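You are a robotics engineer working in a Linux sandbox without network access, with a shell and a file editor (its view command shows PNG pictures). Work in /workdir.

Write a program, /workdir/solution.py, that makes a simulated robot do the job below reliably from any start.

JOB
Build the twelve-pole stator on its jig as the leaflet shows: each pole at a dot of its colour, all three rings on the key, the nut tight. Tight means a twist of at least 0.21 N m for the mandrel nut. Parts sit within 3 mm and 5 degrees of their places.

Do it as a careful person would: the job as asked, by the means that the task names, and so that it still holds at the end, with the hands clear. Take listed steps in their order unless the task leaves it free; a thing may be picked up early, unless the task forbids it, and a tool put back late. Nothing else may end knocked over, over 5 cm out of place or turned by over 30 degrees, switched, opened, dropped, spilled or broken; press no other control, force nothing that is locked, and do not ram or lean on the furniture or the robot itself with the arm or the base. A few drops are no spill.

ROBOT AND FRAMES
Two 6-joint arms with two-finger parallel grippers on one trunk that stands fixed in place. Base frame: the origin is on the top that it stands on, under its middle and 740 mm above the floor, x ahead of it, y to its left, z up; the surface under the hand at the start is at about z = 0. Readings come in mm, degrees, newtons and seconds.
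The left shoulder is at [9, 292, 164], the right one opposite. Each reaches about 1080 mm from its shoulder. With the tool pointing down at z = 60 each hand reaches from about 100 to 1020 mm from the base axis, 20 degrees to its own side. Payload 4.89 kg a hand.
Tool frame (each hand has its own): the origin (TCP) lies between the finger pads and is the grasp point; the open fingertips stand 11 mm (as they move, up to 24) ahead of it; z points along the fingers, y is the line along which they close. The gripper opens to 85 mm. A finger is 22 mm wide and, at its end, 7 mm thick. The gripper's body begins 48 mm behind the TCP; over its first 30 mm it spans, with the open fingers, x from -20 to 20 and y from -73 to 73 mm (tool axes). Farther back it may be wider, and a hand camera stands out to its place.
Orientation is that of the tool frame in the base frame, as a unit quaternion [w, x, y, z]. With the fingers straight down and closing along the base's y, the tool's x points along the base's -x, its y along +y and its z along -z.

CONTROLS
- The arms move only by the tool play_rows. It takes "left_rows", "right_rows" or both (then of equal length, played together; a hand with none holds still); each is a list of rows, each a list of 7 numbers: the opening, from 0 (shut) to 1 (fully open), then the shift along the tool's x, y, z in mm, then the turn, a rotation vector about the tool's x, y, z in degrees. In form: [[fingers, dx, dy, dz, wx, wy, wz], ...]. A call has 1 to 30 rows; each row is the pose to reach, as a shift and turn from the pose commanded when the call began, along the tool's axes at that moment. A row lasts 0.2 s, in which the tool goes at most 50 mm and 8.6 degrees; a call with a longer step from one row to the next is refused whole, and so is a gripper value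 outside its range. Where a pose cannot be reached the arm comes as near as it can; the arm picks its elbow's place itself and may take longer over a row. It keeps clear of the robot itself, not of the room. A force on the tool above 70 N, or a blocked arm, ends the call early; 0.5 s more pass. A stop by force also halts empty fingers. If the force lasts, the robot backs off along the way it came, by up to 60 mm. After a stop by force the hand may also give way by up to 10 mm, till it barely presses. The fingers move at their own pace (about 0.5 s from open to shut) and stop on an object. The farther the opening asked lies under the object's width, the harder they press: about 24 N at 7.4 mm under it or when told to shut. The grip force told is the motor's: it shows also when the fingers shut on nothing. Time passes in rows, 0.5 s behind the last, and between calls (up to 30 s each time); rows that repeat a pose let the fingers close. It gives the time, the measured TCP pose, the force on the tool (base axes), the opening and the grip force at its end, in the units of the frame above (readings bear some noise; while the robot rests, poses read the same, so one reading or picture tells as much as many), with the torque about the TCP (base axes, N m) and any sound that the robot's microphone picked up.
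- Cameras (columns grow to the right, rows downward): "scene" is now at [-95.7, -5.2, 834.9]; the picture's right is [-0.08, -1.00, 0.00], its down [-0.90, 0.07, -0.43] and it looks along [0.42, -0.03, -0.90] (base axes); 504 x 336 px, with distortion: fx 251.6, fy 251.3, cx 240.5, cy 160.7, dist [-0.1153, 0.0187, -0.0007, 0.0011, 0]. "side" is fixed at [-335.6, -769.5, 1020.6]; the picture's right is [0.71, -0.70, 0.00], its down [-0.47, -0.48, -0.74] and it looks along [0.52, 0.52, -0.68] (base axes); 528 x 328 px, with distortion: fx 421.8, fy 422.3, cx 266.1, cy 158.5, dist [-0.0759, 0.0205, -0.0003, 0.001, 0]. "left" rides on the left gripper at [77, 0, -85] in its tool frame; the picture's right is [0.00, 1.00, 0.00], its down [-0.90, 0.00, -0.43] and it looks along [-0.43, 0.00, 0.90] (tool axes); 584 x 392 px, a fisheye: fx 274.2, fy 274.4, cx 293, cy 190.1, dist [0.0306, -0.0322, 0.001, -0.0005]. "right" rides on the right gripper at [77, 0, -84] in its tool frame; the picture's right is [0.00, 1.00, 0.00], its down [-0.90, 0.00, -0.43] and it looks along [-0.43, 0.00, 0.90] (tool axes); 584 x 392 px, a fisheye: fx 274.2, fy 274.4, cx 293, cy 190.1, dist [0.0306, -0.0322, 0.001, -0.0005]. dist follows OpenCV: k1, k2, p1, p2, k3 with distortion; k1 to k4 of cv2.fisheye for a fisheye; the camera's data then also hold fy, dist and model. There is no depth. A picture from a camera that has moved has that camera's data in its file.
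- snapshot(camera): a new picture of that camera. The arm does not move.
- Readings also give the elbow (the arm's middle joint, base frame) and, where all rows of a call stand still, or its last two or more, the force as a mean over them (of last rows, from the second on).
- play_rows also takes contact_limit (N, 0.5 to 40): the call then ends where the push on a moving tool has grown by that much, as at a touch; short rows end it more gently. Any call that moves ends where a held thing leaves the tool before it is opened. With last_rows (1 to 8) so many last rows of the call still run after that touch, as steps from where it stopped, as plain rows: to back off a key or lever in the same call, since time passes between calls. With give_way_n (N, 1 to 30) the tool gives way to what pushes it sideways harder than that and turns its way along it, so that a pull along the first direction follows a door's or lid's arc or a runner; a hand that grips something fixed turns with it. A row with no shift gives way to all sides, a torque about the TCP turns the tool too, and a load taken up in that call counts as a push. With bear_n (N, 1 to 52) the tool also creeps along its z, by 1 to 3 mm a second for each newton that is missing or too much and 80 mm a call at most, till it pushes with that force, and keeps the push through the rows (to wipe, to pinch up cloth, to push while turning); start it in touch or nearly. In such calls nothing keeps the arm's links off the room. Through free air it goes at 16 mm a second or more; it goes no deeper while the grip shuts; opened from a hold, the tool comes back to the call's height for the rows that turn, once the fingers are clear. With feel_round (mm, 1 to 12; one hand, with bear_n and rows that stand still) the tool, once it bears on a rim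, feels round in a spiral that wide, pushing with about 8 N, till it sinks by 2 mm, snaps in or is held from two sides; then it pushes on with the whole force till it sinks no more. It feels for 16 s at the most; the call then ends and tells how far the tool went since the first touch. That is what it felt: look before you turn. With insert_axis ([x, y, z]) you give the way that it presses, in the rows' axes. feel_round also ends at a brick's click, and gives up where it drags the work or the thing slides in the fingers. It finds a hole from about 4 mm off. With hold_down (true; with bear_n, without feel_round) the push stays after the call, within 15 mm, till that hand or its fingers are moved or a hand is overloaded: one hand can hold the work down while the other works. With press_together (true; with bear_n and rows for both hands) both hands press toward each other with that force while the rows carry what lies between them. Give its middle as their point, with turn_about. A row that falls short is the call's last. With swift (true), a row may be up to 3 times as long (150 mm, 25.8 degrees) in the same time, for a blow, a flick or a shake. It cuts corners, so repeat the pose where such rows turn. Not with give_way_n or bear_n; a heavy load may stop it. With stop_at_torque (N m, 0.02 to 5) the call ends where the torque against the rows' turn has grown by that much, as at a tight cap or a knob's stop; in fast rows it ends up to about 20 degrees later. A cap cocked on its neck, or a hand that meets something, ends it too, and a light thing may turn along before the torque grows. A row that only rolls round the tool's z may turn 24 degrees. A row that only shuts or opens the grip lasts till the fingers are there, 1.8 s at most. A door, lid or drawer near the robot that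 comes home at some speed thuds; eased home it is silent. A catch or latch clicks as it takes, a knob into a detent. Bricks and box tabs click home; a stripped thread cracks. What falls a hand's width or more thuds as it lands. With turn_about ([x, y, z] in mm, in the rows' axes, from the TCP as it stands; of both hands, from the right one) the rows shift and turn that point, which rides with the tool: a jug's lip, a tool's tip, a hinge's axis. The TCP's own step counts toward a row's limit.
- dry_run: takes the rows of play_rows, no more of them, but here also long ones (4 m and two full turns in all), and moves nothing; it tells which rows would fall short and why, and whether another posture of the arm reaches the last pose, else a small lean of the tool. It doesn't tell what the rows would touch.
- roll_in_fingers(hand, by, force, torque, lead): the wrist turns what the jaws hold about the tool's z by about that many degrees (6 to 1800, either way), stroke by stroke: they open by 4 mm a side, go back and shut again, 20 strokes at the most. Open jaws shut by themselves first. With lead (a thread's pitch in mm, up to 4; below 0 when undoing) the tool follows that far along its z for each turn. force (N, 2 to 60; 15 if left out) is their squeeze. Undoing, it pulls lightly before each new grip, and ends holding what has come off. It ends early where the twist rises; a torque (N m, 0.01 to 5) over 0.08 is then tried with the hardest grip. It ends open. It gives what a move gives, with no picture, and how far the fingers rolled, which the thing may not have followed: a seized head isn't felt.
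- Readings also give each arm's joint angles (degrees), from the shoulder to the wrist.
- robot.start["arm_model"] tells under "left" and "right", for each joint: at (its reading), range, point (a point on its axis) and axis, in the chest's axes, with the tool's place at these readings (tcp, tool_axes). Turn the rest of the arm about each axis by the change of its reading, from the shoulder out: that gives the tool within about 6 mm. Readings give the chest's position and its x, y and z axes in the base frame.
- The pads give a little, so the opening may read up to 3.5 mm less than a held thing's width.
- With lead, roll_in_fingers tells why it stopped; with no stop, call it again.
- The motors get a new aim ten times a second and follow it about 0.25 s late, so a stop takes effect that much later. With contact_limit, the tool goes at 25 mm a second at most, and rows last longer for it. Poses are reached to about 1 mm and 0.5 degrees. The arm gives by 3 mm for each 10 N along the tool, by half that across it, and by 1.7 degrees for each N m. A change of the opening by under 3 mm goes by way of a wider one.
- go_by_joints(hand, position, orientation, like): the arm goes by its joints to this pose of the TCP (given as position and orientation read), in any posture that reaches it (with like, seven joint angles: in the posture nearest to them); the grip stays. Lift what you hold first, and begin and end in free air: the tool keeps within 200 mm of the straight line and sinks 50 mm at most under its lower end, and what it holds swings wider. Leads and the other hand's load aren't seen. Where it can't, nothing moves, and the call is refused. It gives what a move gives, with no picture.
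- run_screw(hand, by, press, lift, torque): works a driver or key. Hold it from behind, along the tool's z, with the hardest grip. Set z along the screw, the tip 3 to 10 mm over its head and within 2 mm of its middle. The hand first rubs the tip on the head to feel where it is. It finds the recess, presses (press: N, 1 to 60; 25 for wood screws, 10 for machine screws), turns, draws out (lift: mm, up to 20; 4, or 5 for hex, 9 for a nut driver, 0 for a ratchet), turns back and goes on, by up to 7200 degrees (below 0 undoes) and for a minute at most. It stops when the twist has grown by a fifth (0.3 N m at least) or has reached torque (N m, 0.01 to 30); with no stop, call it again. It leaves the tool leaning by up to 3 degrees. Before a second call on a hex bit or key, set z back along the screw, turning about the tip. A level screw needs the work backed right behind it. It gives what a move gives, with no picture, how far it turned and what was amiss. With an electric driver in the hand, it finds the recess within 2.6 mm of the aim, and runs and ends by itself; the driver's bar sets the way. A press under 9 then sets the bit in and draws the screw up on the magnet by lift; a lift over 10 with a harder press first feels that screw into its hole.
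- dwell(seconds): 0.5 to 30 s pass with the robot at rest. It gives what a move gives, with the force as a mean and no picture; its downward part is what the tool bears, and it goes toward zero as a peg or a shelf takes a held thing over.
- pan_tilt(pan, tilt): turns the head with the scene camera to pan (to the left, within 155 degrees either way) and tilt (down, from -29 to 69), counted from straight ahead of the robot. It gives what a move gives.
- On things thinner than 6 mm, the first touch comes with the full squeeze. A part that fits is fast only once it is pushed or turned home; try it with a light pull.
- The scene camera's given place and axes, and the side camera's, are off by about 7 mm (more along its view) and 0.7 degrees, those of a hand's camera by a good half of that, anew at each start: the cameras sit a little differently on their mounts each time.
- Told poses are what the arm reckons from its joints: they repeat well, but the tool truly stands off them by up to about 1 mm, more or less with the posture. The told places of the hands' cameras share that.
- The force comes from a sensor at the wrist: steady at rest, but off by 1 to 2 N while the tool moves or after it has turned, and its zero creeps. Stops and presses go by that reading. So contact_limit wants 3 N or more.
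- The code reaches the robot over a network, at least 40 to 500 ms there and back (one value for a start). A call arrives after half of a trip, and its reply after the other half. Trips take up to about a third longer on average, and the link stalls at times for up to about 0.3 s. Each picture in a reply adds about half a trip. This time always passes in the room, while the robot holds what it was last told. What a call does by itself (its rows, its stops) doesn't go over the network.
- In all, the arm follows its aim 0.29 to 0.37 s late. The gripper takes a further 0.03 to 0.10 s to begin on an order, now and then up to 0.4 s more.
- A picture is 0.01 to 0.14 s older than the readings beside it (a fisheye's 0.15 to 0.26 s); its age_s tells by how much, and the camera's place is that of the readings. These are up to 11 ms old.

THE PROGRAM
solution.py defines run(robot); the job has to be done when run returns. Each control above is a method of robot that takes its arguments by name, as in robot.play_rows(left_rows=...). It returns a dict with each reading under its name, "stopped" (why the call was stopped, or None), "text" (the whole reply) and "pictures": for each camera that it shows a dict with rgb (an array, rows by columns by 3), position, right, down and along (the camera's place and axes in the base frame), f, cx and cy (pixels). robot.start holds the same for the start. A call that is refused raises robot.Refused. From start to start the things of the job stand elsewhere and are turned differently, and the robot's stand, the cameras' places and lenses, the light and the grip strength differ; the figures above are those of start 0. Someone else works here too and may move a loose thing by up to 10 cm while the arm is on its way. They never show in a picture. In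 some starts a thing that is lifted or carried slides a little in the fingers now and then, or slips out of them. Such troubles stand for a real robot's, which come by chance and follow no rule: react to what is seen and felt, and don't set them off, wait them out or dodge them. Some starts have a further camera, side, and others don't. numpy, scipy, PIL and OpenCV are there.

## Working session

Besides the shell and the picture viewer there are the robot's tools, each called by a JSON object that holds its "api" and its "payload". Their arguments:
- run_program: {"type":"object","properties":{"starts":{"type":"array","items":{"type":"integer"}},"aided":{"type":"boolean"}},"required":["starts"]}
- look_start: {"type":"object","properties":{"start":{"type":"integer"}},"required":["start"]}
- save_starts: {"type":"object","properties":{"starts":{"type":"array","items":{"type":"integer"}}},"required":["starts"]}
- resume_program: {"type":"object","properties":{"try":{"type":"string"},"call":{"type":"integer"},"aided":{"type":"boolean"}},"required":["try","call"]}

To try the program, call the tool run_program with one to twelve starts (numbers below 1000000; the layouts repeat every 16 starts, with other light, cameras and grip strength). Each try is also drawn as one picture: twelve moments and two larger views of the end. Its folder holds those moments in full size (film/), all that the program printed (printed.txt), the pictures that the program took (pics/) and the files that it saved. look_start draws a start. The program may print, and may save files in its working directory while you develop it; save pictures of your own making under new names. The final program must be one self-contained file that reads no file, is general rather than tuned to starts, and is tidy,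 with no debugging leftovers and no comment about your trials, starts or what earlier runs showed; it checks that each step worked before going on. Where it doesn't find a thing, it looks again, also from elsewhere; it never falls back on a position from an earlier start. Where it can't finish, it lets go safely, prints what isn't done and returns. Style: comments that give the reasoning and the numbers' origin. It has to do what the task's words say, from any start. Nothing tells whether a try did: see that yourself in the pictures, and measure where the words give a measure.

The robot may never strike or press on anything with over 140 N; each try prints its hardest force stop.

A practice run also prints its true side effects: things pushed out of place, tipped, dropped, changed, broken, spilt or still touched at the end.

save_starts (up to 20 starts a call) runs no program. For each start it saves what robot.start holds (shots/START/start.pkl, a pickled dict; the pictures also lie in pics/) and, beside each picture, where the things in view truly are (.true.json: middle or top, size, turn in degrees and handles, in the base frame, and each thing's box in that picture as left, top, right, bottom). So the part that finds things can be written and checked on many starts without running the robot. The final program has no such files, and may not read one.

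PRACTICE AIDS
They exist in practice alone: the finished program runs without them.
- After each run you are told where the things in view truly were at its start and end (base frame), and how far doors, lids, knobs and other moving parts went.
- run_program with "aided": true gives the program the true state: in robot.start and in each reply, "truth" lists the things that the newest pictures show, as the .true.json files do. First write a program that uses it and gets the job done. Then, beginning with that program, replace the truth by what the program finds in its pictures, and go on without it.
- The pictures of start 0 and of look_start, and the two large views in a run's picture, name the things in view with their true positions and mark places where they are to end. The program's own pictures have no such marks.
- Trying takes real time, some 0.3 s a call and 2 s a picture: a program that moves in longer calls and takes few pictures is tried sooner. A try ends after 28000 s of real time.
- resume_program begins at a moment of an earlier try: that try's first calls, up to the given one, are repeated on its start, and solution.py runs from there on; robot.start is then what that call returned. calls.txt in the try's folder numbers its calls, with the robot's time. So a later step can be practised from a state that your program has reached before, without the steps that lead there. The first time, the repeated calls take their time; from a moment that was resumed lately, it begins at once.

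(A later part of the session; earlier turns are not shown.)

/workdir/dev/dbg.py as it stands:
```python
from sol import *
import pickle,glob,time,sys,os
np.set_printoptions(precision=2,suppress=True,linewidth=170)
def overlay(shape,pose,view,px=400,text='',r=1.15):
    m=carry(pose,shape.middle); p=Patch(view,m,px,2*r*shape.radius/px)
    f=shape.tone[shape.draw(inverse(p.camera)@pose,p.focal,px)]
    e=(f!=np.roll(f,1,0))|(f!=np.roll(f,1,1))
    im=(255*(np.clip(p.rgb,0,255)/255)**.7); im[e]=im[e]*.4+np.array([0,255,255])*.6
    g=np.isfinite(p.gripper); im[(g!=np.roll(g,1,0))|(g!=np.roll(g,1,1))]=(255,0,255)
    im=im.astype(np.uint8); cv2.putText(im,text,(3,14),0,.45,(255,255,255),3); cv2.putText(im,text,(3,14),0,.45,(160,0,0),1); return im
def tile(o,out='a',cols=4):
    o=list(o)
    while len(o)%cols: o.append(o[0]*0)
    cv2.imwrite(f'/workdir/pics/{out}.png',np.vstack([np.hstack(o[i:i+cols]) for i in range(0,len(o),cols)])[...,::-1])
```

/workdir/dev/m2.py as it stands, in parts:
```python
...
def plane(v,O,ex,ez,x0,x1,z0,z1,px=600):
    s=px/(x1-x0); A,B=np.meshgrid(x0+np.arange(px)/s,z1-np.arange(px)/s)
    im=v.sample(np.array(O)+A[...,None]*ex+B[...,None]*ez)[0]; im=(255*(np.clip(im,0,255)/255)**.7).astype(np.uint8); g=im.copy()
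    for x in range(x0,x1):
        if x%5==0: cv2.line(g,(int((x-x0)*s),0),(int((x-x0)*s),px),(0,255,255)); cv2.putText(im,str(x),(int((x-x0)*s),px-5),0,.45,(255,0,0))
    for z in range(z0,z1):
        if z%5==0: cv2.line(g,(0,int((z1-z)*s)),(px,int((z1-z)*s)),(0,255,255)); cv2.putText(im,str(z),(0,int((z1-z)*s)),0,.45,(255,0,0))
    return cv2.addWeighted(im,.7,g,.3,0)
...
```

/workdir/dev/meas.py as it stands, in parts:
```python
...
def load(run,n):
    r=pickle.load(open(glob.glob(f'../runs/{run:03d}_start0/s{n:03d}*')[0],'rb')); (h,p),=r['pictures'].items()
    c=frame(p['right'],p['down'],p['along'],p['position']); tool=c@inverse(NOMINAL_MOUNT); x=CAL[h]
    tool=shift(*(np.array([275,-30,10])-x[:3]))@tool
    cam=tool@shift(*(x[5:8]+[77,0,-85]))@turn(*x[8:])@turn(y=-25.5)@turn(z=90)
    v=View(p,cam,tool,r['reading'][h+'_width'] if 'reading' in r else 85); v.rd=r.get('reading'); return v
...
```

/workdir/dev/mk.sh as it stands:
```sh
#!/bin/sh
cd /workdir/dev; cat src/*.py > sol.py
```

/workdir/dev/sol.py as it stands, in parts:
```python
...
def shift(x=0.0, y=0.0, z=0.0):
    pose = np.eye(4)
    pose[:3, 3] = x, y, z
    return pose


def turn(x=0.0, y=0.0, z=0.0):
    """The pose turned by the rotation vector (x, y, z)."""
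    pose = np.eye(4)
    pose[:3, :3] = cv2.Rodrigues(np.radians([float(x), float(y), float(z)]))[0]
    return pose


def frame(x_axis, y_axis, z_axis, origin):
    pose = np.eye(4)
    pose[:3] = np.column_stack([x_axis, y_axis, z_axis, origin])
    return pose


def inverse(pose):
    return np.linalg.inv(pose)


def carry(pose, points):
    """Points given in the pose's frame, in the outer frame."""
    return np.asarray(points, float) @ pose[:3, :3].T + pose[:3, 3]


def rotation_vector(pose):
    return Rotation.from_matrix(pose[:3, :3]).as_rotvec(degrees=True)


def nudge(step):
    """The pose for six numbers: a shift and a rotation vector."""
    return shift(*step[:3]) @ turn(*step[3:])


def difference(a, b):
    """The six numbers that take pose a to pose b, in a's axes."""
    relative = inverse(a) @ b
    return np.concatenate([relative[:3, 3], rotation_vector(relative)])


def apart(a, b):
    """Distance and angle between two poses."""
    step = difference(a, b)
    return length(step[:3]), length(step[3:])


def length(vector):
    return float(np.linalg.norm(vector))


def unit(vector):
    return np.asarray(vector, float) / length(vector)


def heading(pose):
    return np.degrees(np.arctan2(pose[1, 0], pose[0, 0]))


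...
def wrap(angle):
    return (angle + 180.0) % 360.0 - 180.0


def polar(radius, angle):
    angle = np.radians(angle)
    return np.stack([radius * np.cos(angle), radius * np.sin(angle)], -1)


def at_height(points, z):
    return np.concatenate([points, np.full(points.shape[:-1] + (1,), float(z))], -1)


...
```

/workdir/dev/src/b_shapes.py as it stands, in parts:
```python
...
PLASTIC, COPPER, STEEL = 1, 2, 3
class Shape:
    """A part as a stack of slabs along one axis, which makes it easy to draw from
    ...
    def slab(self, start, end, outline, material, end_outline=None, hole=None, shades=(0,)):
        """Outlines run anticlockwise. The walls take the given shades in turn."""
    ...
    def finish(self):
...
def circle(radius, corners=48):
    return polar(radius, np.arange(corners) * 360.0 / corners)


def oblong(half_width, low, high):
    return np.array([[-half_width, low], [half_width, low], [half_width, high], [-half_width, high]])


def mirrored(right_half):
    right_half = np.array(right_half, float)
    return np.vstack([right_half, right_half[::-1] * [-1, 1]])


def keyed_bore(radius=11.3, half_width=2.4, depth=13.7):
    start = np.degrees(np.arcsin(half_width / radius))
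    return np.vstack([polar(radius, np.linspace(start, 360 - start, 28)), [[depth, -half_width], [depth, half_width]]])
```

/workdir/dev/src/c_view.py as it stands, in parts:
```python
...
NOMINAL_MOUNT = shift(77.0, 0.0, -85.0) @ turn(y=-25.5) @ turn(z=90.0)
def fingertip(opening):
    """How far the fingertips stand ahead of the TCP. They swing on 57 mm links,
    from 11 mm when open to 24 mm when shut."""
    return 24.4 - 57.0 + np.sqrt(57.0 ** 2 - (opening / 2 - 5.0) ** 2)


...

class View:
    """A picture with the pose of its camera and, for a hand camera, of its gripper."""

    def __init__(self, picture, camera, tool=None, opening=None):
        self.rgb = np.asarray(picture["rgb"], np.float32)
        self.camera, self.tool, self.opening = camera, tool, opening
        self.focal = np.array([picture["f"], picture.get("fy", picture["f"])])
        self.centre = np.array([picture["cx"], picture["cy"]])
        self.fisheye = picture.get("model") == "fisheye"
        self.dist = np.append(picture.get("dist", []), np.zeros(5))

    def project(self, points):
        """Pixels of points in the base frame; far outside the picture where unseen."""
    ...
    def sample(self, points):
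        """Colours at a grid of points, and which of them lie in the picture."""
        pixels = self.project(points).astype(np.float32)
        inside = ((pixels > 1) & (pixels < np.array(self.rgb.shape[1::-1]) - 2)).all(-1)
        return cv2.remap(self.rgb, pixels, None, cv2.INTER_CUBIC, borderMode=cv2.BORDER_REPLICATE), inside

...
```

View /workdir/pics/a.png

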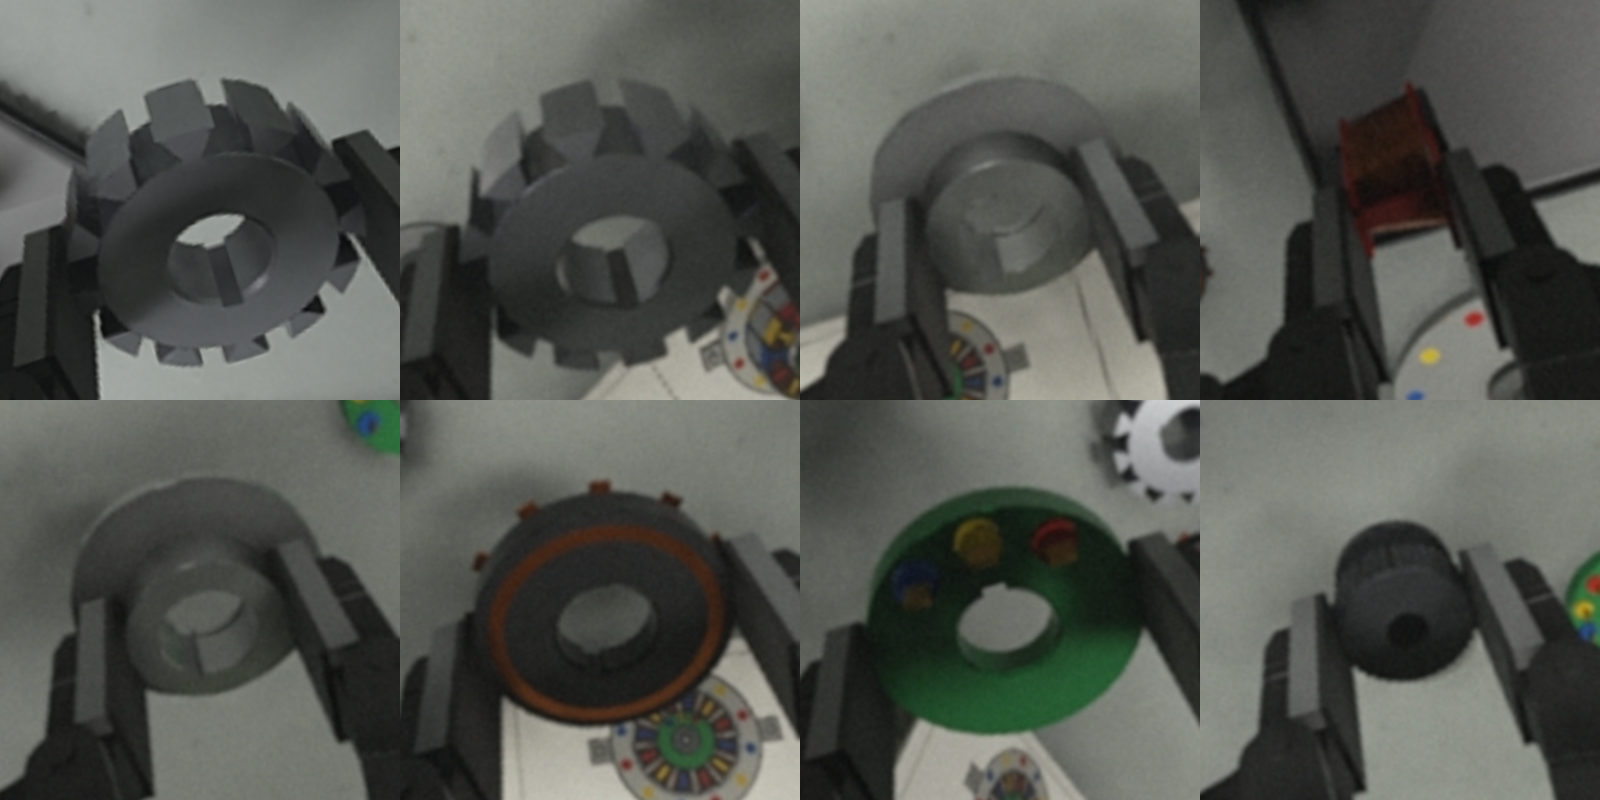

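```bash
cd /workdir/dev; python3 - <<'E'
s=open('src/b_shapes.py').read()
s=s[:s.index('def keyed_bore')]+'''def keyed_bore(radius, half_width, depth=12.4):
    start = np.degrees(np.arcsin(half_width / radius))
    return np.vstack([polar(radius, np.linspace(start, 360 - start, 28)), [[depth, -half_width], [depth, half_width]]])


def turned(outline, angle):
    return carry(turn(z=angle), at_height(np.asarray(outline, float), 0))[:, :2]


SLOT_ANGLES = 15.0 + 30.0 * np.arange(12)  # from the key, of the slots, the dots and the star ring's tabs


def pole_shape():
    def dovetail(half):
        return mirrored([[half - 1.5, 7], [half, 10], [half, 26.6]])

    def coil(half):
        return mirrored([[half - 4.2, 1], [half - 1.3, 2.3], [half, 5.2],
                         [half, 30.7], [half - 1.3, 33.6], [half - 4.2, 34.9]])

    shape = Shape(0, 42.0)
    shape.slab(-16.1, -10.4, dovetail(3.5), STEEL, dovetail(2.0), shades=(0, 0, 1))
    shape.slab(-10.4, -8.5, oblong(6.7, 0, 42), PLASTIC, shades=(0, 1))
    shape.slab(-8.5, 8.5, coil(5.7), COPPER, coil(10.2), shades=(1, 0, 0, 0, 1, 1))
    shape.slab(-8.5, 8.5, oblong(2.8, 34.9, 36), PLASTIC)
    shape.slab(8.5, 10.4, oblong(11.45, 0, 42), PLASTIC, shades=(0, 1))
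    shape.slab(10.4, 12.6, oblong(12.55, 7, 26.6), STEEL, shades=(0, 1))
    shape.slab(12.6, 14.2, oblong(12.55, 7, 26.6), STEEL, oblong(4.2, 7, 26.6), shades=(0, 1))
    return shape.finish()


def hub_shape():
    def slotted(mouth, floor):
        one = [polar(29.0, -15), [28.85, -mouth], [23.2, -floor], [23.2, floor], [28.85, mouth]]
        return np.vstack([turned(one, angle) for angle in SLOT_ANGLES])

    shape, bore = Shape(2, 20.0), keyed_bore(11.1, 2.3)
    shape.slab(0, 18, slotted(2.3, 3.75), STEEL, hole=bore, shades=(0, 1, 2, 3, 0))
    shape.slab(18, 20, slotted(2.3, 3.75), STEEL, slotted(2.95, 4.7), hole=bore, shades=(0, 1, 2, 3, 0))
    return shape.finish()


def flange_shape():
    shape, bore = Shape(2, 17.0), keyed_bore(10.5, 2.6)
    shape.slab(0, 3.5, circle(28.4), STEEL, hole=bore)
    shape.slab(3.5, 16.7, circle(16.9), STEEL, hole=bore)
    return shape.finish()


def star_ring_shape():
    shape = Shape(2, 9.0)
    for angle in SLOT_ANGLES:
        shape.slab(0, 0.5, turned(oblong(2, 26, 29.2), angle), COPPER)
        shape.tones = 1  # the tabs all look alike
    shape.tones = 3
    shape.slab(0.5, 8.4, circle(27.0), PLASTIC, hole=keyed_bore(11.1, 2.6))
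    shape.slab(8.4, 8.6, circle(24.05), COPPER, hole=circle(21.05))
    return shape.finish()


POSTS = {"blue": 34.3, "yellow": 0.0, "red": -34.3}  # the terminal ring's, from its keyway


def terminal_ring_shape():
    shape = Shape(2, 8.0)
    shape.slab(0, 8, circle(28.5), PLASTIC, hole=keyed_bore(10.9, 2.3))
    for angle in POSTS.values():
        shape.slab(8, 11.5, circle(4.3, 16) + polar(23.0, angle), STEEL)
    return shape.finish()


def nut_shape():
    shape, bore = Shape(2, 21.5), circle(4.3, 16)
    shape.slab(0, 3, circle(14.0, 32), STEEL)
    shape.slab(3, 11.5, circle(8.0, 24), STEEL, hole=bore)
    shape.slab(11.5, 21.5, circle(15.0, 32), STEEL, hole=bore)
    return shape.finish()


POLE_COLOURS = ("red", "yellow", "blue")
POLE = pole_shape()
SHAPES = {"hub": hub_shape(), "flange": flange_shape(), "star ring": star_ring_shape(),
          "terminal ring": terminal_ring_shape(), "nut": nut_shape(), **dict.fromkeys(POLE_COLOURS, POLE)}

# The jig's origin lies on the bench under the mandrel; its x axis points to the key.
PLATE_RADIUS, PLATE_TOP, STUD_TOP = 75.0, 10.0, 82.0
DOTS = at_height(polar(64.0, SLOT_ANGLES), PLATE_TOP)
DOT_COLOURS = POLE_COLOURS * 4


'''
open('src/b_shapes.py','w').write(s)
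s=open('src/c_view.py').read()
s=s.replace('''        self.rgb = np.asarray(picture["rgb"], np.float32)
''','''        self.rgb = balanced(np.asarray(picture["rgb"], np.float32))
''').replace('''class View:
''','''def balanced(rgb):
    """Takes out the colour cast: most of what is pale in a picture is the grey bench."""
    pixels = rgb[::4, ::4].reshape(-1, 3)
    pale = pixels[(pixels.min(1) > 0.7 * pixels.max(1)) & (pixels.min(1) > 60) & (pixels.max(1) < 240)]
    if len(pale) < 100:
        return rgb
    return rgb / np.median(pale / pale.mean(1, keepdims=True), 0)


HUES = {"red": (-25, 9), "copper": (9, 37), "yellow": (37, 68), "green": (95, 170), "blue": (205, 250)}


def colour_maps(rgb):
    """For each colour, how surely each pixel has it (0 to 1)."""
    hue, saturation, value = cv2.split(cv2.cvtColor(cv2.GaussianBlur(rgb, (0, 0), 0.7).clip(0), cv2.COLOR_RGB2HSV))
    vivid = np.clip((saturation * value / (value + 12) - 0.16) / 0.14, 0, 1)  # 12 hushes the grain in the dark
    return {name: vivid * np.clip(((high - low) / 2 - np.abs(wrap(hue - (low + high) / 2))) / 6 + 0.5, 0, 1)
            for name, (low, high) in HUES.items()}


def level_grid(low, high, pitch, z):
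    """Points of a level rectangle; the first index runs along x."""
    axes = [np.arange(a, b + pitch / 2, pitch) for a, b in zip(low, high)]
    return at_height(np.stack(np.meshgrid(*axes, indexing="ij"), -1), z)


class View:
''').replace("24.4 - 57.0","24.8 - 57.0")
open('src/c_view.py','w').write(s)
E
cat > src/d_jig.py <<'E'
# ---------------------------------------------------------------- finding the jig and the leaflet

def find_jig(view):
    """The jig's rough pose from its pattern of dots (which repeats every 90 degrees)."""
    pitch = 2.0
    grid = level_grid((0, -400), (600, 400), pitch, PLATE_TOP)
    rgb, inside = view.sample(grid)
    maps = colour_maps(rgb)
    spots = {name: np.minimum(cv2.GaussianBlur(maps[name] * inside, (0, 0), 2) * 4, 1) for name in POLE_COLOURS}
    best, jig = 7.0, None  # more than seven of the twelve dots have to show
    for angle in range(0, 90, 3):
        offsets = np.round(turned(DOTS[:, :2], angle) / pitch).astype(int)
        votes = sum(np.roll(spots[name], -offset, (0, 1)) for name, offset in zip(DOT_COLOURS, offsets))
        votes = cv2.GaussianBlur(votes, (0, 0), 1)
        if votes.max() > best:
            best, jig = votes.max(), shift(*grid.reshape(-1, 3)[votes.argmax(), :2]) @ turn(z=angle)
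    return jig


def find_dots(view, jig):
    """Numbers and pixels of the dots that show whole near where the jig's pose puts them."""
    window = level_grid((-12, -12), (12, 12), 0.5, 0)
    offsets = window[..., :2].reshape(-1, 2)
    numbers, pixels = [], []
    for number, dot in enumerate(carry(jig, DOTS)):
        for _ in range(4):
            rgb, inside = view.sample(dot + window)
            rgb = cv2.GaussianBlur(rgb, (0, 0), 1)
            saturation = np.ptp(rgb, axis=-1) / (rgb.max(-1) + 8)
            plate, paint = np.percentile(saturation, [40, 95])
            weights = np.clip((saturation - plate) / (paint - plate + 1e-6) * 3 - 1, 0, 1).ravel() + 1e-9
            dot[:2] += weights @ offsets / weights.sum()
        radii = 2 * np.sqrt(np.linalg.eigvalsh(np.cov(offsets.T, aweights=weights)))
        coloured = colour_maps(rgb)[DOT_COLOURS[number]].ravel() @ weights > 0.3 * weights.sum()
        if inside.all() and coloured and 4.5 < radii[0] and radii[1] < min(6.2, 1.1 * radii[0]):  # a dot's is 5 mm
            numbers.append(number)
            pixels.append(view.project(dot))
    return numbers, np.reshape(pixels, (-1, 2))


def calibrate(views, jig):
    """The camera's true mount and the jig's pose, from views of the dots from all sides.

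    Also returns the misfit in pixels, which is infinite if too few dots were seen.
    """
    mount = NOMINAL_MOUNT
    for _ in range(2):
        found = [find_dots(view, jig) for view in views]
        if sum(len(numbers) >= 6 for numbers, _ in found) < 4:
            return mount, jig, np.inf

        def poses(x, start=jig):
            return NOMINAL_MOUNT @ nudge(x[:6]), shift(*x[6:9]) @ start @ turn(z=x[9])

        def misfit(x):
            mount, jig = poses(x)
            errors = [x[:3] / 30, x[3:6] / 3, [jig[2, 3]]]  # the mount is near its nominal place, the bench at z = 0
            for view, (numbers, pixels) in zip(views, found):
                view.camera = view.tool @ mount
                errors.append((view.project(carry(jig, DOTS[numbers])) - pixels).ravel())
            return np.concatenate(errors)

        best = least_squares(misfit, np.zeros(10), loss="soft_l1", f_scale=0.5).x
        mount, jig = poses(best)
    return mount, jig, float(np.median(np.abs(misfit(best))))


def face_the_key(views, jig):
    """Of the four headings that the dots allow, the one with the dark key on the mandrel."""
    strip = np.array([[[12.0, y, z] for y in (-5, -1, 1, 5)] for z in range(24, 64, 2)])

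    def darkness(pose):
        facing = [view for view in views if carry(inverse(pose), view.camera[:3, 3])[0] > 30]
        shades = [view.sample(carry(pose, strip))[0].mean((0, 2)) for view in facing]
        return max((1 - shade[1:3].mean() / min(shade[0], shade[3]) for shade in shades), default=0.0)

    return max((jig @ turn(z=angle) for angle in (0, 90, 180, 270)), key=darkness)


LEAFLET_WIDTH, LEAFLET_HEIGHT, LEAFLET_LEAN = 420.0, 297.0, 31.0  # an A3 sheet that leans back


def find_leaflet(view):
    """The pose of the middle of the leaflet's foot: the long step from bench to bright paper."""
    pitch = 4.0
    best, foot = -np.inf, None
    for angle in np.arange(-20, 20.1, 1.0):
        grid = carry(turn(z=angle), level_grid((360, -450), (700, 450), pitch, 0))
        shade = np.log(cv2.GaussianBlur(view.sample(grid)[0].mean(-1), (0, 0), 1).clip(1))
        steps = cv2.blur(np.gradient(shade, axis=0).clip(-0.05, 0.05), (int(LEAFLET_WIDTH / pitch), 1))
        # The sheet's ruled lines make such steps too, but farther back and not with bare bench in front.
        steps -= cv2.dilate(np.maximum(-steps, 0), np.ones((13, 1), np.uint8), anchor=(0, 12))
        if steps.max() > best:
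            best, foot = steps.max(), shift(*grid.reshape(-1, 3)[steps.argmax()]) @ turn(z=angle)
    return foot


E
cat > src/f_arm.py <<'E'
# ---------------------------------------------------------------- keeping clear

class Setback(Exception):
    """A step did not go as planned."""


def block(low, high, pose=np.eye(4), rounding=0.0):
    """An obstacle: a box between two corners in the pose's frame, grown by a rounding."""
    low, high = np.array(low, float), np.array(high, float)
    return inverse(pose @ shift(*(low + high) / 2)), (high - low) / 2, rounding


def rod(start, end, radius):
    along = unit(np.subtract(end, start))
    across = unit(np.cross(along, [0.31, 0.57, 0.76]))
    return block((0, 0, 0), (0, 0, length(np.subtract(end, start))),
                 frame(across, np.cross(along, across), along, start), radius)


def clearance(balls, obstacles):
    """The least gap between balls (rows of x, y, z, radius) and obstacles."""
    poses, halves, roundings = map(np.array, zip(*obstacles))
    beyond = np.abs(balls[:, :3] @ poses[:, :3, :3].swapaxes(1, 2) + poses[:, None, :3, 3]) - halves[:, None]
    gaps = np.linalg.norm(np.maximum(beyond, 0), axis=2) + np.minimum(beyond.max(2), 0)
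    return (gaps - roundings[:, None] - balls[:, 3]).min()


# The head's mast with its bracket and foot, and the walls along the bench, as triangulated.
FIXTURES = [rod((0, 0, 105), (-200, 0, 800), 18), block((-110, -25, 85), (74, 25, 108)),
            block((-20, -20, -50), (20, 20, 60), rounding=25), block((-240, -70, 770), (-60, 70, 920)),
            block((-2000, 585, -100), (2000, 900, 2000)), block((810, -2000, -100), (1100, 2000, 2000))]


def leaflet_block(foot):
    half = LEAFLET_WIDTH / 2 + 10
    return block((0, -half, 0), (140, half, LEAFLET_HEIGHT), foot @ turn(y=LEAFLET_LEAN))


# ---------------------------------------------------------------- the arms

DOWN = turn(y=180)      # the fingers point down, the camera is on the robot's side
FULL_OPENING = 85.0
ROW_SHIFT, ROW_TURN = 45.0, 8.0  # a little under a row's limits
TRAVEL_HEIGHT = 175.0   # of the TCP: a held pole clears the finished stator by 20 mm


def hand_balls(opening):
    """Balls that enclose fingers, links, palm, camera and wrist, in the tool frame."""
    y, z = opening / 2, fingertip(opening)
    side = np.array([[0, y + 5, z - 10, 12], [0, y + 6, z - 28, 13], [0, y + 21, z - 52, 20], [0, 46, -72, 22]])
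    rest = [[0, 0, -85, 42], [0, 0, -120, 42], [0, 0, -160, 42], [0, 0, -200, 45], [0, 0, -255, 48],
            [80, 0, -98, 26], [48, 0, -115, 24]]
    return np.vstack([side, side * [1, -1, 1, 1], rest])


class Arm:
    """One arm: its geometry, its moves and its camera."""

    def __init__(self, robot, hand):
        self.robot, self.hand = robot, hand
        model = robot.start["arm_model"][hand]
        chest = frame(*robot.start["chest axes"], robot.start["chest position"])
        self.used = np.any(model["axis"], axis=1)  # of the seven joints told, six exist
        self.rest_points = carry(chest, model["point"])[self.used]
        self.rest_axes = np.array([unit(axis) for axis in np.array(model["axis"])[self.used] @ chest[:3, :3].T])
        self.rest_joints = np.array(model["at"])[self.used]
        self.rest_tool = chest @ frame(*model["tool_axes"], model["tcp"])
        self.limits = np.array(model["range"])[self.used] + [4, -4]
        self.limits[2] = 15, 156  # short of straight, and of the forearm meeting the arm's foot
        self.base = self.rest_points[0]
        self.mount, self.jig, self.parked_at = NOMINAL_MOUNT, None, None
        self.read(robot.start)
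        self.aim, self.asked_opening = self.pose, FULL_OPENING

    # Geometry

    def chain(self, joints):
        """The tool's pose, and each joint's point and axis."""
        moved, points, axes = np.eye(4), [], []
        for point, axis, angle in zip(self.rest_points, self.rest_axes, joints - self.rest_joints):
            points.append(carry(moved, point))
            axes.append(moved[:3, :3] @ axis)
            swing = turn(*axis * angle)
            swing[:3, 3] = point - swing[:3, :3] @ point
            moved = moved @ swing
        return moved @ self.rest_tool, np.array(points), np.array(axes)

    def solve(self, pose, near=None):
        """Joint angles for a pose, with the elbow up or close to given ones; None if out of reach."""
        if near is None:
            wrist = carry(pose, [0, 0, -242]) - self.base
            # The wrist sits 134 mm to the inner side of the arm's plane.
            swing = np.arctan2(wrist[1], wrist[0]) * self.rest_axes[0, 2] - np.arcsin(min(1, 134 / length(wrist[:2])))
            joints = np.array([np.degrees(swing), 10.0, 110.0, 120.0, 90.0, 0.0])
            now = self.chain(joints)[0]
            twist = inverse(now) @ pose
            joints[5] = np.degrees(np.arctan2(twist[1, 0] - twist[0, 1], twist[0, 0] + twist[1, 1]))
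            joints[5] *= np.sign(self.rest_axes[5] @ self.rest_tool[:3, 2])
        else:
            joints = np.array(near, float)
        for _ in range(20):
            now, points, axes = self.chain(joints)
            error = np.concatenate([pose[:3, 3] - now[:3, 3], rotation_vector(pose @ inverse(now))])
            if length(error) < 0.05:
                joints[5] = wrap(joints[5]) if near is None else joints[5]
                return joints if (joints == joints.clip(*self.limits.T)).all() and 20 < joints[4] < 160 else None
            jacobian = np.vstack([np.radians(np.cross(axes, now[:3, 3] - points)).T, axes.T])
            step = np.linalg.solve(jacobian.T @ jacobian + 1e-3 * np.eye(6), jacobian.T @ error)
            joints += step * min(1.0, 30 / np.abs(step).max())
        return None

    def links(self, joints):
        """The tool's pose and the links as (start, end, radius), from the foot outward."""
        tool, (base, shoulder, elbow, wrist1, wrist2, wrist3), _ = self.chain(joints)
        inward = unit(shoulder - base)
        return tool, [(base * [1, 1, 0], base * [1, 1, 0.1], 76), (base * [1, 1, 0], base * [1, 1, 1.1], 62),
                      (base, shoulder + 20 * inward, 64), (shoulder, elbow + 131 * inward, 56),
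                      (elbow, elbow + 150 * inward, 63), (elbow, wrist1, 46),
                      (wrist1 - 15 * inward, wrist2, 46), (wrist2 + 15 * unit(wrist2 - wrist3), wrist3, 46)]

    def body(self, joints):
        """The whole arm as obstacles for the other one."""
        tool, links = self.links(joints)
        return [rod(*link) for link in links] + [block((-45, -75, -300), (105, 75, 25), tool)]

    def room(self, joints, opening, obstacles):
        """The least gap of the arm to the obstacles, to itself and, but for the hand, to the bench."""
        tool, links = self.links(joints)
        hand = hand_balls(opening)
        hand[:, :3] = carry(tool, hand[:, :3])
        rest = np.vstack([at_height(np.linspace(start, end, 2 + int(length(end - start) / 50)), radius)
                          for start, end, radius in links[2:]])
        low_things = 50.0
        return min(clearance(np.vstack([hand, rest]), obstacles), clearance(hand, [rod(*link) for link in links[:6]]),
                   (rest[:, 2] - rest[:, 3]).min() - low_things)

    def swing_through(self, postures):
        """Joint angles and poses, a row apart, along straight lines in joint space."""
        path = []
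        for start, end in zip(postures, postures[1:]):
            probes = [self.chain(joints)[0] for joints in np.linspace(start, end, 7)]
            rows = 6 * np.max([np.divide(apart(a, b), (ROW_SHIFT, ROW_TURN)) for a, b in zip(probes, probes[1:])])
            path += [(joints, self.chain(joints)[0]) for joints in np.linspace(start, end, int(rows) + 2)[1:]]
        return path

    def route(self, start, goal, opening, obstacles):
        """A free path between two postures, or None. It rises, crosses and comes down,
        higher and nearer to the bench's middle where the short way is blocked."""
        ends = [self.chain(joints)[0] for joints in (start, goal)]
        needed = min(12.0, *(self.room(joints, opening, obstacles) - 1 for joints in (start, goal)))
        lowest = min(TRAVEL_HEIGHT, *(pose[2, 3] for pose in ends)) - 8

        def above(joints, pose, height, inward):
            aside = inward * unit(np.array([300.0, 1.0]) - pose[:2, 3])
            rise = max(0.0, height - pose[2, 3])
            return [self.solve(shift(*aside * share ** 2, rise * share) @ pose, joints) for share in (0.3, 0.6, 1.0)]

        detours = [(TRAVEL_HEIGHT, 0), (TRAVEL_HEIGHT, 70), (280, 0), (280, 70), (TRAVEL_HEIGHT, 160), (380, 160)]
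        for (i, first), (j, last) in sorted(itertools.product(enumerate(detours), repeat=2),
                                            key=lambda pair: pair[0][0] + pair[1][0]):
            postures = [start, *above(start, ends[0], *first), *above(goal, ends[1], *last)[::-1], goal]
            if any(joints is None for joints in postures):
                continue
            postures = [start] + [b for a, b in zip(postures, postures[1:]) if np.abs(a - b).max() > 0.05]
            path = self.swing_through(postures)
            if all(pose[2, 3] > lowest and self.room(joints, opening, obstacles) > needed for joints, pose in path):
                return [pose for _, pose in path] or ends[1:]
        return None

    # Moves

    def read(self, reply):
        w, x, y, z = reply[self.hand + "_orientation"]
        self.pose = shift(*reply[self.hand + "_position"])
        self.pose[:3, :3] = Rotation.from_quat([x, y, z, w]).as_matrix()
        self.joints = np.array(reply[self.hand + "_joint angles"])[self.used]
        self.opening = float(np.clip(reply[self.hand + "_width"], 0, FULL_OPENING))
        self.force = np.array(reply.get(self.hand + "_mean force", reply[self.hand + "_wrist_force"]))
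        self.reply = reply

    def rows(self, poses):
        return {self.hand + "_rows": [[self.asked_opening / FULL_OPENING, *difference(self.aim, pose).tolist()]
                                      for pose in poses]}

    def follow(self, poses, **options):
        """Plays a row for each pose. Returns True if a touch that was asked for ended it.

        Rows count from the pose last commanded, which the robot doesn't tell, so it is kept here.
        """
        for first in range(0, len(poses), 20):  # 20 rows turn by less than half a turn
            part = poses[first:first + 20]
            self.read(self.robot.play_rows(**self.rows(part), **options))
            self.parked_at = None
            stopped = self.reply["stopped"]
            if stopped and "as was asked" in stopped:
                # The command now lies on the line that was played, as far along as the tool got.
                line = difference(self.aim, part[-1])
                share = difference(self.aim, self.pose)[:3] @ line[:3] / max(line[:3] @ line[:3], 1e-6)
                self.aim = self.aim @ nudge(line * np.clip(share, 0, 1))
                return True
            if stopped or "out of reach" in self.reply["text"]:
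                self.aim = self.pose
                raise Setback(f"the {self.hand} arm stopped: {stopped or 'out of reach'}")
            self.aim = part[-1]
        return False

    def move(self, pose, pace=ROW_SHIFT, rest=0, **options):
        """Goes straight to a pose at pace mm a row, and stays for some rows."""
        line = difference(self.aim, pose)
        count = int(max(length(line[:3]) / pace, length(line[3:]) / ROW_TURN)) + 1
        return self.follow([self.aim @ nudge(line * (i + 1) / count) for i in range(count)] + [pose] * rest, **options)

    def set_opening(self, opening, rest=3):
        self.asked_opening = float(np.clip(opening, 0, FULL_OPENING))
        self.follow([self.aim] * rest)

    def look(self):
        picture = self.robot.snapshot(camera=self.hand)["pictures"][self.hand]
        # The picture tells the tool's turn with one digit more than the readings do.
        tool = frame(picture["right"], picture["down"], picture["along"], picture["position"]) @ inverse(NOMINAL_MOUNT)
        tool[:3, 3] = self.pose[:3, 3]
        return View(picture, tool @ self.mount, tool, self.opening)


def looking_at(point, distance, yaw, lean, above_middle=0.0):
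    """The tool pose whose camera has the point at that distance, so many degrees above the
    picture's middle. The camera looks straight down at a lean of 25.5 degrees."""
    pose = turn(z=yaw) @ DOWN @ turn(y=lean)
    return shift(*point - carry(pose @ NOMINAL_MOUNT @ turn(x=above_middle), [0, 0, distance])) @ pose


E
cat > src/g_cell.py <<'E'
# ---------------------------------------------------------------- the two arms together

# An idle arm stands upright, with its hand 690 mm up and so above the other arm. Only
# its shoulder is then in the way, and that is swung to one of these angles.
PARKING_SWINGS = (10.0, 35.0, 60.0, 75.0, -12.0)


def parked(swing):
    return np.array([swing, 0.0, 32.0, 32.0, 90.0, 0.0])


class Cell:
    """Moves one arm at a time, with the other one out of its way."""

    def __init__(self, robot):
        self.robot = robot
        self.arms = [Arm(robot, "left"), Arm(robot, "right")]
        self.leaflet = find_leaflet(self.fixed_view(robot.start["pictures"]["scene"]))
        self.fixtures = FIXTURES + [leaflet_block(self.leaflet)]

    @staticmethod
    def fixed_view(picture):
        return View(picture, frame(picture["right"], picture["down"], picture["along"], picture["position"]))

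    def other(self, arm):
        return self.arms[arm is self.arms[0]]

    def obstacles(self, arm, swing=None):
        other = self.other(arm)
        return self.fixtures + other.body(other.joints if swing is None else parked(swing))

    def reach(self, arm, poses, opening):
        """How an arm can take some poses in a row: the room that it has there (up to
        20 mm), its first posture and the other arm's swing. None if it can't."""
        postures = []
        for pose in poses:
            postures.append(arm.solve(pose, postures[-1] if postures else None))
            if postures[-1] is None:
                return None
        best = None
        for swing in sorted(PARKING_SWINGS, key=lambda swing: swing != self.other(arm).parked_at):
            obstacles = self.obstacles(arm, swing)
            room = min(20.0, *(arm.room(joints, opening, obstacles) for joints in postures))
            if room > (best[0] + 0.5 if best else 2.0):
                best = room, postures[0], swing
            if room >= min(20.0, *(arm.room(joints, opening, self.fixtures) for joints in postures)):
                break
        return best

    def travel(self, arm, joints, pose=None):
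        path = arm.route(arm.joints, joints, max(arm.opening, arm.asked_opening), self.obstacles(arm))
        if path is None:
            raise Setback(f"no free way for the {arm.hand} arm")
        # Two rows at rest, so that a picture taken next is not one from the way.
        arm.follow(path + [path[-1] if pose is None else pose] * 2)

    def park(self, arm, swing):
        if arm.parked_at != swing:
            self.travel(arm, parked(swing))
            arm.parked_at = swing

    def go(self, arm, pose, then=()):
        """Brings an arm to a pose, such that the poses which follow can be taken too."""
        way = self.reach(arm, [pose, *then], arm.asked_opening or arm.opening)
        if way is None:
            raise Setback(f"the {arm.hand} arm can't reach {np.round(pose[:3, 3])}")
        _, joints, swing = way
        if self.other(arm).parked_at != swing:
            try:
                self.park(self.other(arm), swing)
            except Setback:
                self.park(arm, PARKING_SWINGS[0])
                self.park(self.other(arm), swing)
        self.travel(arm, joints, pose)

    def view_from(self, arm, poses):
        """A picture from the first of the poses that the arm gets to with room to spare."""
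        for pose in poses:
            way = self.reach(arm, [pose], arm.asked_opening)
            if way and way[0] >= 15:
                try:
                    self.go(arm, pose)
                    return arm.look()
                except Setback as setback:
                    print(setback)
        return None

    def calibrate(self, arm):
        """Finds the jig and this hand's camera mount. Returns the views taken."""
        arm.asked_opening = FULL_OPENING
        for y in (0, 150, -150, 0):
            overview = self.view_from(arm, [looking_at(np.array([300, y, 0]), 380, 0, 15)])
            jig = overview and find_jig(overview)
            if jig is None:
                continue
            # Views from all round tell the mount's shift from the jig's; different leans tell its height.
            middle, views = carry(jig, [0, 0, PLATE_TOP]), [overview]
            for yaw, distance, lean, above in ((90, 230, 0, 5), (10, 210, 20, 8), (-50, 280, -18, 0),
                                               (-100, 215, 0, 18), (-180, 235, 0, 0)):
                yaw *= np.sign(arm.base[1])
                view = self.view_from(arm, [looking_at(middle, distance, yaw * share, lean, above) for share in (1, 0.8)])
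                views += [view] if view else []
            mount, jig, misfit = calibrate(views, jig)
            if misfit < 0.5:
                arm.mount, arm.jig = mount, face_the_key(views, jig)
                return views
        raise Setback("the jig was not found")


E
./mk.sh
cat > rec.py <<'E'

# ---- dev only
import pickle as _pk, time as _time
np.set_printoptions(precision=2,suppress=True,linewidth=170)
_N=[0]; TAG=['']
def _save(v,robot_truth=None):
    d=dict(v.__dict__); d['rgb']=v.raw; del d['raw']; d['truth']=robot_truth
    _pk.dump(d,open(f'v{_N[0]:03d}_{TAG[0]}.pkl','wb')); _N[0]+=1
_vi=View.__init__
def _vi2(self,picture,*a,**k): _vi(self,picture,*a,**k); self.raw=np.asarray(picture['rgb'],np.uint8)
View.__init__=_vi2
_look=Arm.look
def _look2(self):
    v=_look(self); v.hand=self.hand; v.n=_N[0]; _save(v,self.reply.get('truth')); return v
Arm.look=_look2
_LOG=open('log.txt','w')
def log(*a): print(*a,file=_LOG,flush=True)
E
cat > t1.py <<'E'
def run(robot):
    c=Cell(robot); log('leaflet',c.leaflet[:3,3],heading(c.leaflet))
    truth=robot.start['truth']
    for arm in c.arms:
        TAG[0]='cal'; t=_time.process_time()
        c.calibrate(arm); log(arm.hand,difference(NOMINAL_MOUNT,arm.mount),arm.jig[:3,3],heading(arm.jig),_time.process_time()-t)
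        _pk.dump((arm.mount,arm.jig),open(f'mount_{arm.hand}.pkl','wb'))
        s=np.sign(arm.base[1]); TAG[0]='survey'
        for x,y,yaws in ((420,300,(0,-30)),(430,60,(0,)),(230,200,(0,-40,40)),(90,-120,(-90,-60,-120)),(170,-330,(-90,-60,-120))):
            v=c.view_from(arm,[looking_at(np.array([x,y*s,0]),d,yaw*s,lean,12) for d in (330,400) for lean in (10,0,-10) for yaw in yaws])
            log('survey',x,y,v and v.tool[:3,3],c.other(arm).parked_at)
        TAG[0]='close'
        for t in truth:
            p=np.array(t['centre']); own=c.arms[int(p[1]<-30)]
            who=own if length((p-own.base)[:2])>270 else c.other(own)
            if who is not arm: continue
            base=np.degrees(np.arctan2(*(p-arm.base)[1::-1]))
            v=c.view_from(arm,[looking_at(p,d,base+yaw,lean,10) for d in (160,210,280) for lean in (0,-12,-25) for yaw in (0,45,-45,90,-90)])
            log('close',t['name'],p,v and v.tool[:3,3],c.other(arm).parked_at)
    arm=c.arms[1]; T=shift(275,-30,180)@DOWN; c.go(arm,T)
    for d in (.2,.2,.2,.2,-.2,-.2,-.2,-.2,1,-1):
        arm.move(shift(d,d,d)@arm.aim,rest=1); log(arm.aim[:3,3]-T[:3,3],difference(arm.aim,arm.pose))
E
cat sol.py rec.py t1.py > ../solution.py
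cat > tl.py <<'E'
from dbg import *
class R: pass
for s in range(16):
    r=R(); r.start=pickle.load(open(f'../shots/{s}/start.pkl','rb')); c=Cell(r); print(s,c.leaflet[:2,3],heading(c.leaflet).round(),end=' | ')
    t=time.time()
    for a in c.arms:
        p=a.route(a.joints,parked(10.),85,c.obstacles(a)); print(p and len(p),end=' ')
        w=c.reach(a,[looking_at(np.array([300,0,0]),380,0,15)],85); print(w[0],w[2],end=' ')
    print(round(time.time()-t,2))
for a in c.arms: print([round(a.room(parked(s),85,c.obstacles(a,10.))) for s in PARKING_SWINGS],a.chain(parked(10.))[0][:3,3])
E
python3 tl.py
```

```text
0 [ 333.96 -365.42] -7.0 | 10 20.0 10.0 11 20.0 10.0 0.04
1 [ 379.48 -437.02] 2.0 | 11 20.0 10.0 12 20.0 10.0 0.04
2 [486.84 -70.51] -1.0 | 11 20.0 10.0 12 20.0 10.0 0.05
3 [401.92 319.4 ] -7.0 | 12 20.0 10.0 11 20.0 10.0 0.04
4 [ 453.52 -363.65] 12.0 | 13 20.0 10.0 13 20.0 10.0 0.05
5 [362.23 112.48] 6.0 | 12 20.0 10.0 13 20.0 10.0 0.04
6 [428.78 378.  ] -8.0 | 11 20.0 10.0 10 20.0 10.0 0.04
7 [567.39  -2.71] 6.0 | 13 20.0 10.0 11 20.0 10.0 0.04
8 [375.38 419.51] -1.0 | 12 20.0 10.0 12 20.0 10.0 0.04
9 [541.81 -64.36] 4.0 | 12 20.0 10.0 12 20.0 10.0 0.04
10 [568.93 330.49] -13.0 | 12 20.0 10.0 12 20.0 10.0 0.05
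11 [512. -22.] 0.0 | 11 20.0 10.0 13 20.0 10.0 0.04
12 [ 331.36 -480.71] -5.0 | 11 20.0 10.0 14 20.0 10.0 0.04
13 [454.96 -20.88] -13.0 | 10 20.0 10.0 12 20.0 10.0 0.04
14 [385.39 322.27] -3.0 | 13 20.0 10.0 14 20.0 10.0 0.09
15 [ 329.01 -372.88] -7.0 | 10 20.0 10.0 12 20.0 10.0 0.08
[50, 50, 50, 11, 50] [339.99 234.66 679.36]
[50, 50, 50, 11, 50] [ 339.9  -234.64  679.45]
```

```bash
cd /workdir/dev; python3 - <<'E'
s=open('src/d_jig.py').read()
s=s[:s.index('def find_leaflet')]+'''def find_leaflet(view):
    """The pose of the middle of the leaflet's foot: where its outline has bright paper just inside."""
    half, margin = LEAFLET_WIDTH / 2, 8.0
    pairs = [[[0, y, z + inward], [0, y, z - inward]] for y in np.linspace(-190, 190, 8)
             for z, inward in ((0, margin), (LEAFLET_HEIGHT, -margin))]
    pairs += [[[0, y + inward, z], [0, y - inward, z]] for z in np.linspace(20, 270, 6)
              for y, inward in ((-half, margin), (half, -margin))]
    feet = level_grid((380, -350), (700, 350), 6.0, 5.0).reshape(-1, 1, 3)
    best, foot = -np.inf, None
    for angle in range(-24, 25, 2):
        outline = carry(turn(z=angle) @ turn(y=LEAFLET_LEAN), pairs).reshape(1, -1, 3)
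        shade = np.log(view.sample(feet + outline)[0].min(-1).clip(1))
        votes = (shade[:, ::2] - shade[:, 1::2]).clip(-0.2, 0.2).sum(1)
        if votes.max() > best:
            best, foot = votes.max(), shift(*feet[votes > votes.max() - 0.05, 0].mean(0)) @ turn(z=angle)
    return foot


'''
open('src/d_jig.py','w').write(s)
E
./mk.sh; python3 tl.py | cut -d'|' -f1 | tr '\n' ';'; cat sol.py rec.py t1.py > ../solution.py
```

```text
0 [530.  -8.] 4.0 ;1 [ 530. -128.] 2.0 ;2 [482. -62.] 0.0 ;3 [536. -14.] -4.0 ;4 [524. -68.] 10.0 ;5 [524. -86.] -4.0 ;6 [ 554. -104.] -6.0 ;7 [560.   4.] 4.0 ;8 [512. -32.] -2.0 ;9 [542. -68.] 6.0 ;10 [524. 109.] 2.0 ;11 [506. -20.] 0.0 ;12 [ 542. -104.] -10.0 ;13 [470.  76.] -8.0 ;14 [572. -86.] -4.0 ;15 [506.  -2.] 0.0 ;[50, 50, 50, 11, 50] [339.99 234.66 679.36];[50, 50, 50, 11, 50] [ 339.9  -234.64  679.45];
```

{"api": "run_program", "payload": {"starts": [9], "aided": true}}

```text
start 9: the program ran to its end; ended at 220 s after 104 calls; force stops 0; side effects: none; picture: runs/005_start9/film.png
truly, at the start (base frame, mm): slotted hub middle [393.0, 3.0, 10.0], turned 144.0 degrees; red pole middle [289.0, -253.0, 25.0], turned -65.0 degrees; yellow pole middle [371.0, 338.0, 21.0], turned 65.0 degrees; blue pole middle [310.0, 178.0, 25.0], turned 67.0 degrees; red pole middle [180.0, -167.0, 22.0], turned -56.0 degrees; yellow pole middle [417.0, 127.0, 25.0], turned -165.0 degrees; blue pole middle [68.0, -285.0, 21.0], turned 131.0 degrees; red pole middle [351.0, 110.0, 25.0], turned -165.0 degrees; yellow pole middle [401.0, 187.0, 25.0], turned -165.0 degrees; blue pole middle [271.0, -324.0, 25.0], turned -130.0 degrees; red pole middle [124.0, 318.0, 21.0], turned -96.0 degrees; yellow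 pole middle [122.0, -255.0, 21.0], turned 11.0 degrees; blue pole middle [307.0, -203.0, 25.0], turned 180.0 degrees; locking flange middle [160.0, 220.0, 9.0], turned 7.0 degrees; star ring middle [450.0, -108.0, 5.0], turned -147.0 degrees; terminal ring middle [477.0, -249.0, 9.0], turned 108.0 degrees
truly, at the end (base frame, mm): slotted hub middle [393.0, 3.0, 10.0], turned 144.0 degrees; red pole middle [289.0, -253.0, 25.0], turned -65.0 degrees; yellow pole middle [371.0, 338.0, 21.0], turned 65.0 degrees; blue pole middle [310.0, 178.0, 25.0], turned 67.0 degrees; red pole middle [180.0, -167.0, 22.0], turned -56.0 degrees; yellow pole middle [417.0, 127.0, 25.0], turned -165.0 degrees; blue pole middle [68.0, -285.0, 21.0], turned 131.0 degrees; red pole middle [351.0, 110.0, 25.0], turned -165.0 degrees; yellow pole middle [401.0, 187.0, 25.0], turned -165.0 degrees; blue pole middle [271.0, -324.0, 25.0], turned -130.0 degrees; red pole middle [124.0, 318.0, 21.0], turned -96.0 degrees; yellow pole middle [122.0, -255.0, 21.0], turned 11.0 degrees; blue pole middle [307.0, -203.0, 25.0], turned 180.0 degrees; locking flange middle [160.0, 220.0, 9.0], turned 7.0 degrees; star ring middle [450.0, -108.0, 5.0], turned -147.0 degrees; terminal ring middle [477.0, -249.0, 9.0], turned 108.0 degrees
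the left arm stopped: out of reach
the right arm stopped: out of reach
```

```bash
cd /workdir; cat runs/005*/log.txt
```

```text
leaflet [542. -68.   5.] 6.000000000000001
left [ 0.36 -2.82  6.69 -0.38  0.2  -0.15] [274.27 -29.61  -0.07] -179.99779980937356 1.121207107
survey 420 300 [460.2 300.1 231.2] 10.0
survey 430 60 [470.7  60.1 231.4] 10.0
survey 230 200 [270.7 199.8 231.3] 10.0
survey 90 -120 [  90.4 -161.6  231.1] 35.0
survey 170 -330 [ 170.8 -371.3  232. ] 35.0
close slotted hub [393.   3.  10.] [414.7 -23.8  78.7] 35.0
close yellow pole [371. 338.  21.] [404.1 328.9  89.5] 35.0
close blue pole [310. 178.  25.] [334.3 154.3  93.9] 35.0
close yellow pole [417. 127.  25.] [443.3 104.8  94.1] 35.0
close blue pole [  68. -285.   21.] [  68.5 -287.    98.1] 75.0
close red pole [351. 110.  25.] [375.5  84.5  94. ] 75.0
close yellow pole [401. 187.  25.] [429.8 167.   94. ] 75.0
close blue pole [ 271. -324.   25.] [ 280.4 -357.    93.5] 75.0
close yellow pole [ 122. -255.   21.] [ 125.1 -289.2   89.9] 75.0
right [-3.76 -0.22 -1.82 -0.07  0.18 -0.05] [274.69 -30.13   0.1 ] 179.89373660316568 1.209864553
survey 420 300 [ 460.9 -299.7  232.2] 10.0
survey 430 60 [470.3 -59.8 232.6] 10.0
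survey 230 200 [ 270.7 -199.8  232.4] 10.0
survey 90 -120 [ 89.9 160.9 232.4] 35.0
survey 170 -330 [170.  370.4 232.2] 35.0
close red pole [ 289. -253.   25.] [ 315.9 -232.4   94.5] 35.0
close red pole [ 180. -167.   22.] [ 194.4 -135.2   90.9] 35.0
close red pole [124. 318.  21.] [122.2 319.4  98.4] 75.0
close blue pole [ 307. -203.   25.] [ 330.4 -180.9   93.3] 75.0
close locking flange [160. 220.   9.] [164.  254.   78.2] 75.0
close star ring [ 450. -108.    5.] [475.  -88.1  72.6] 75.0
close terminal ring [ 477. -249.    9.] [ 506.4 -237.3   76.2] 75.0
[0.2 0.2 0.2] [ 1.9  -0.8   1.3  -0.11  0.34  0.11]
[0.4 0.4 0.4] [ 1.2  -1.    0.6  -0.11  0.34  0.11]
[0.6 0.6 0.6] [ 1.3   0.    0.8  -0.11  0.34  0.11]
[0.8 0.8 0.8] [ 1.5  -0.3   1.   -0.11  0.34  0.11]
[0.6 0.6 0.6] [ 1.3  -0.1   0.8  -0.11  0.34  0.11]
[0.4 0.4 0.4] [ 1.1   0.1   0.6  -0.11  0.34  0.11]
[0.2 0.2 0.2] [ 0.9  -0.6   0.6  -0.11  0.34  0.11]
[0. 0. 0.] [ 2.   -0.5   0.3  -0.11  0.34  0.11]
[1. 1. 1.] [ 1.8  -0.2   1.4  -0.11  0.34  0.11]
[0. 0. 0.] [ 1.7  -0.5   0.4  -0.11  0.34  0.11]
```

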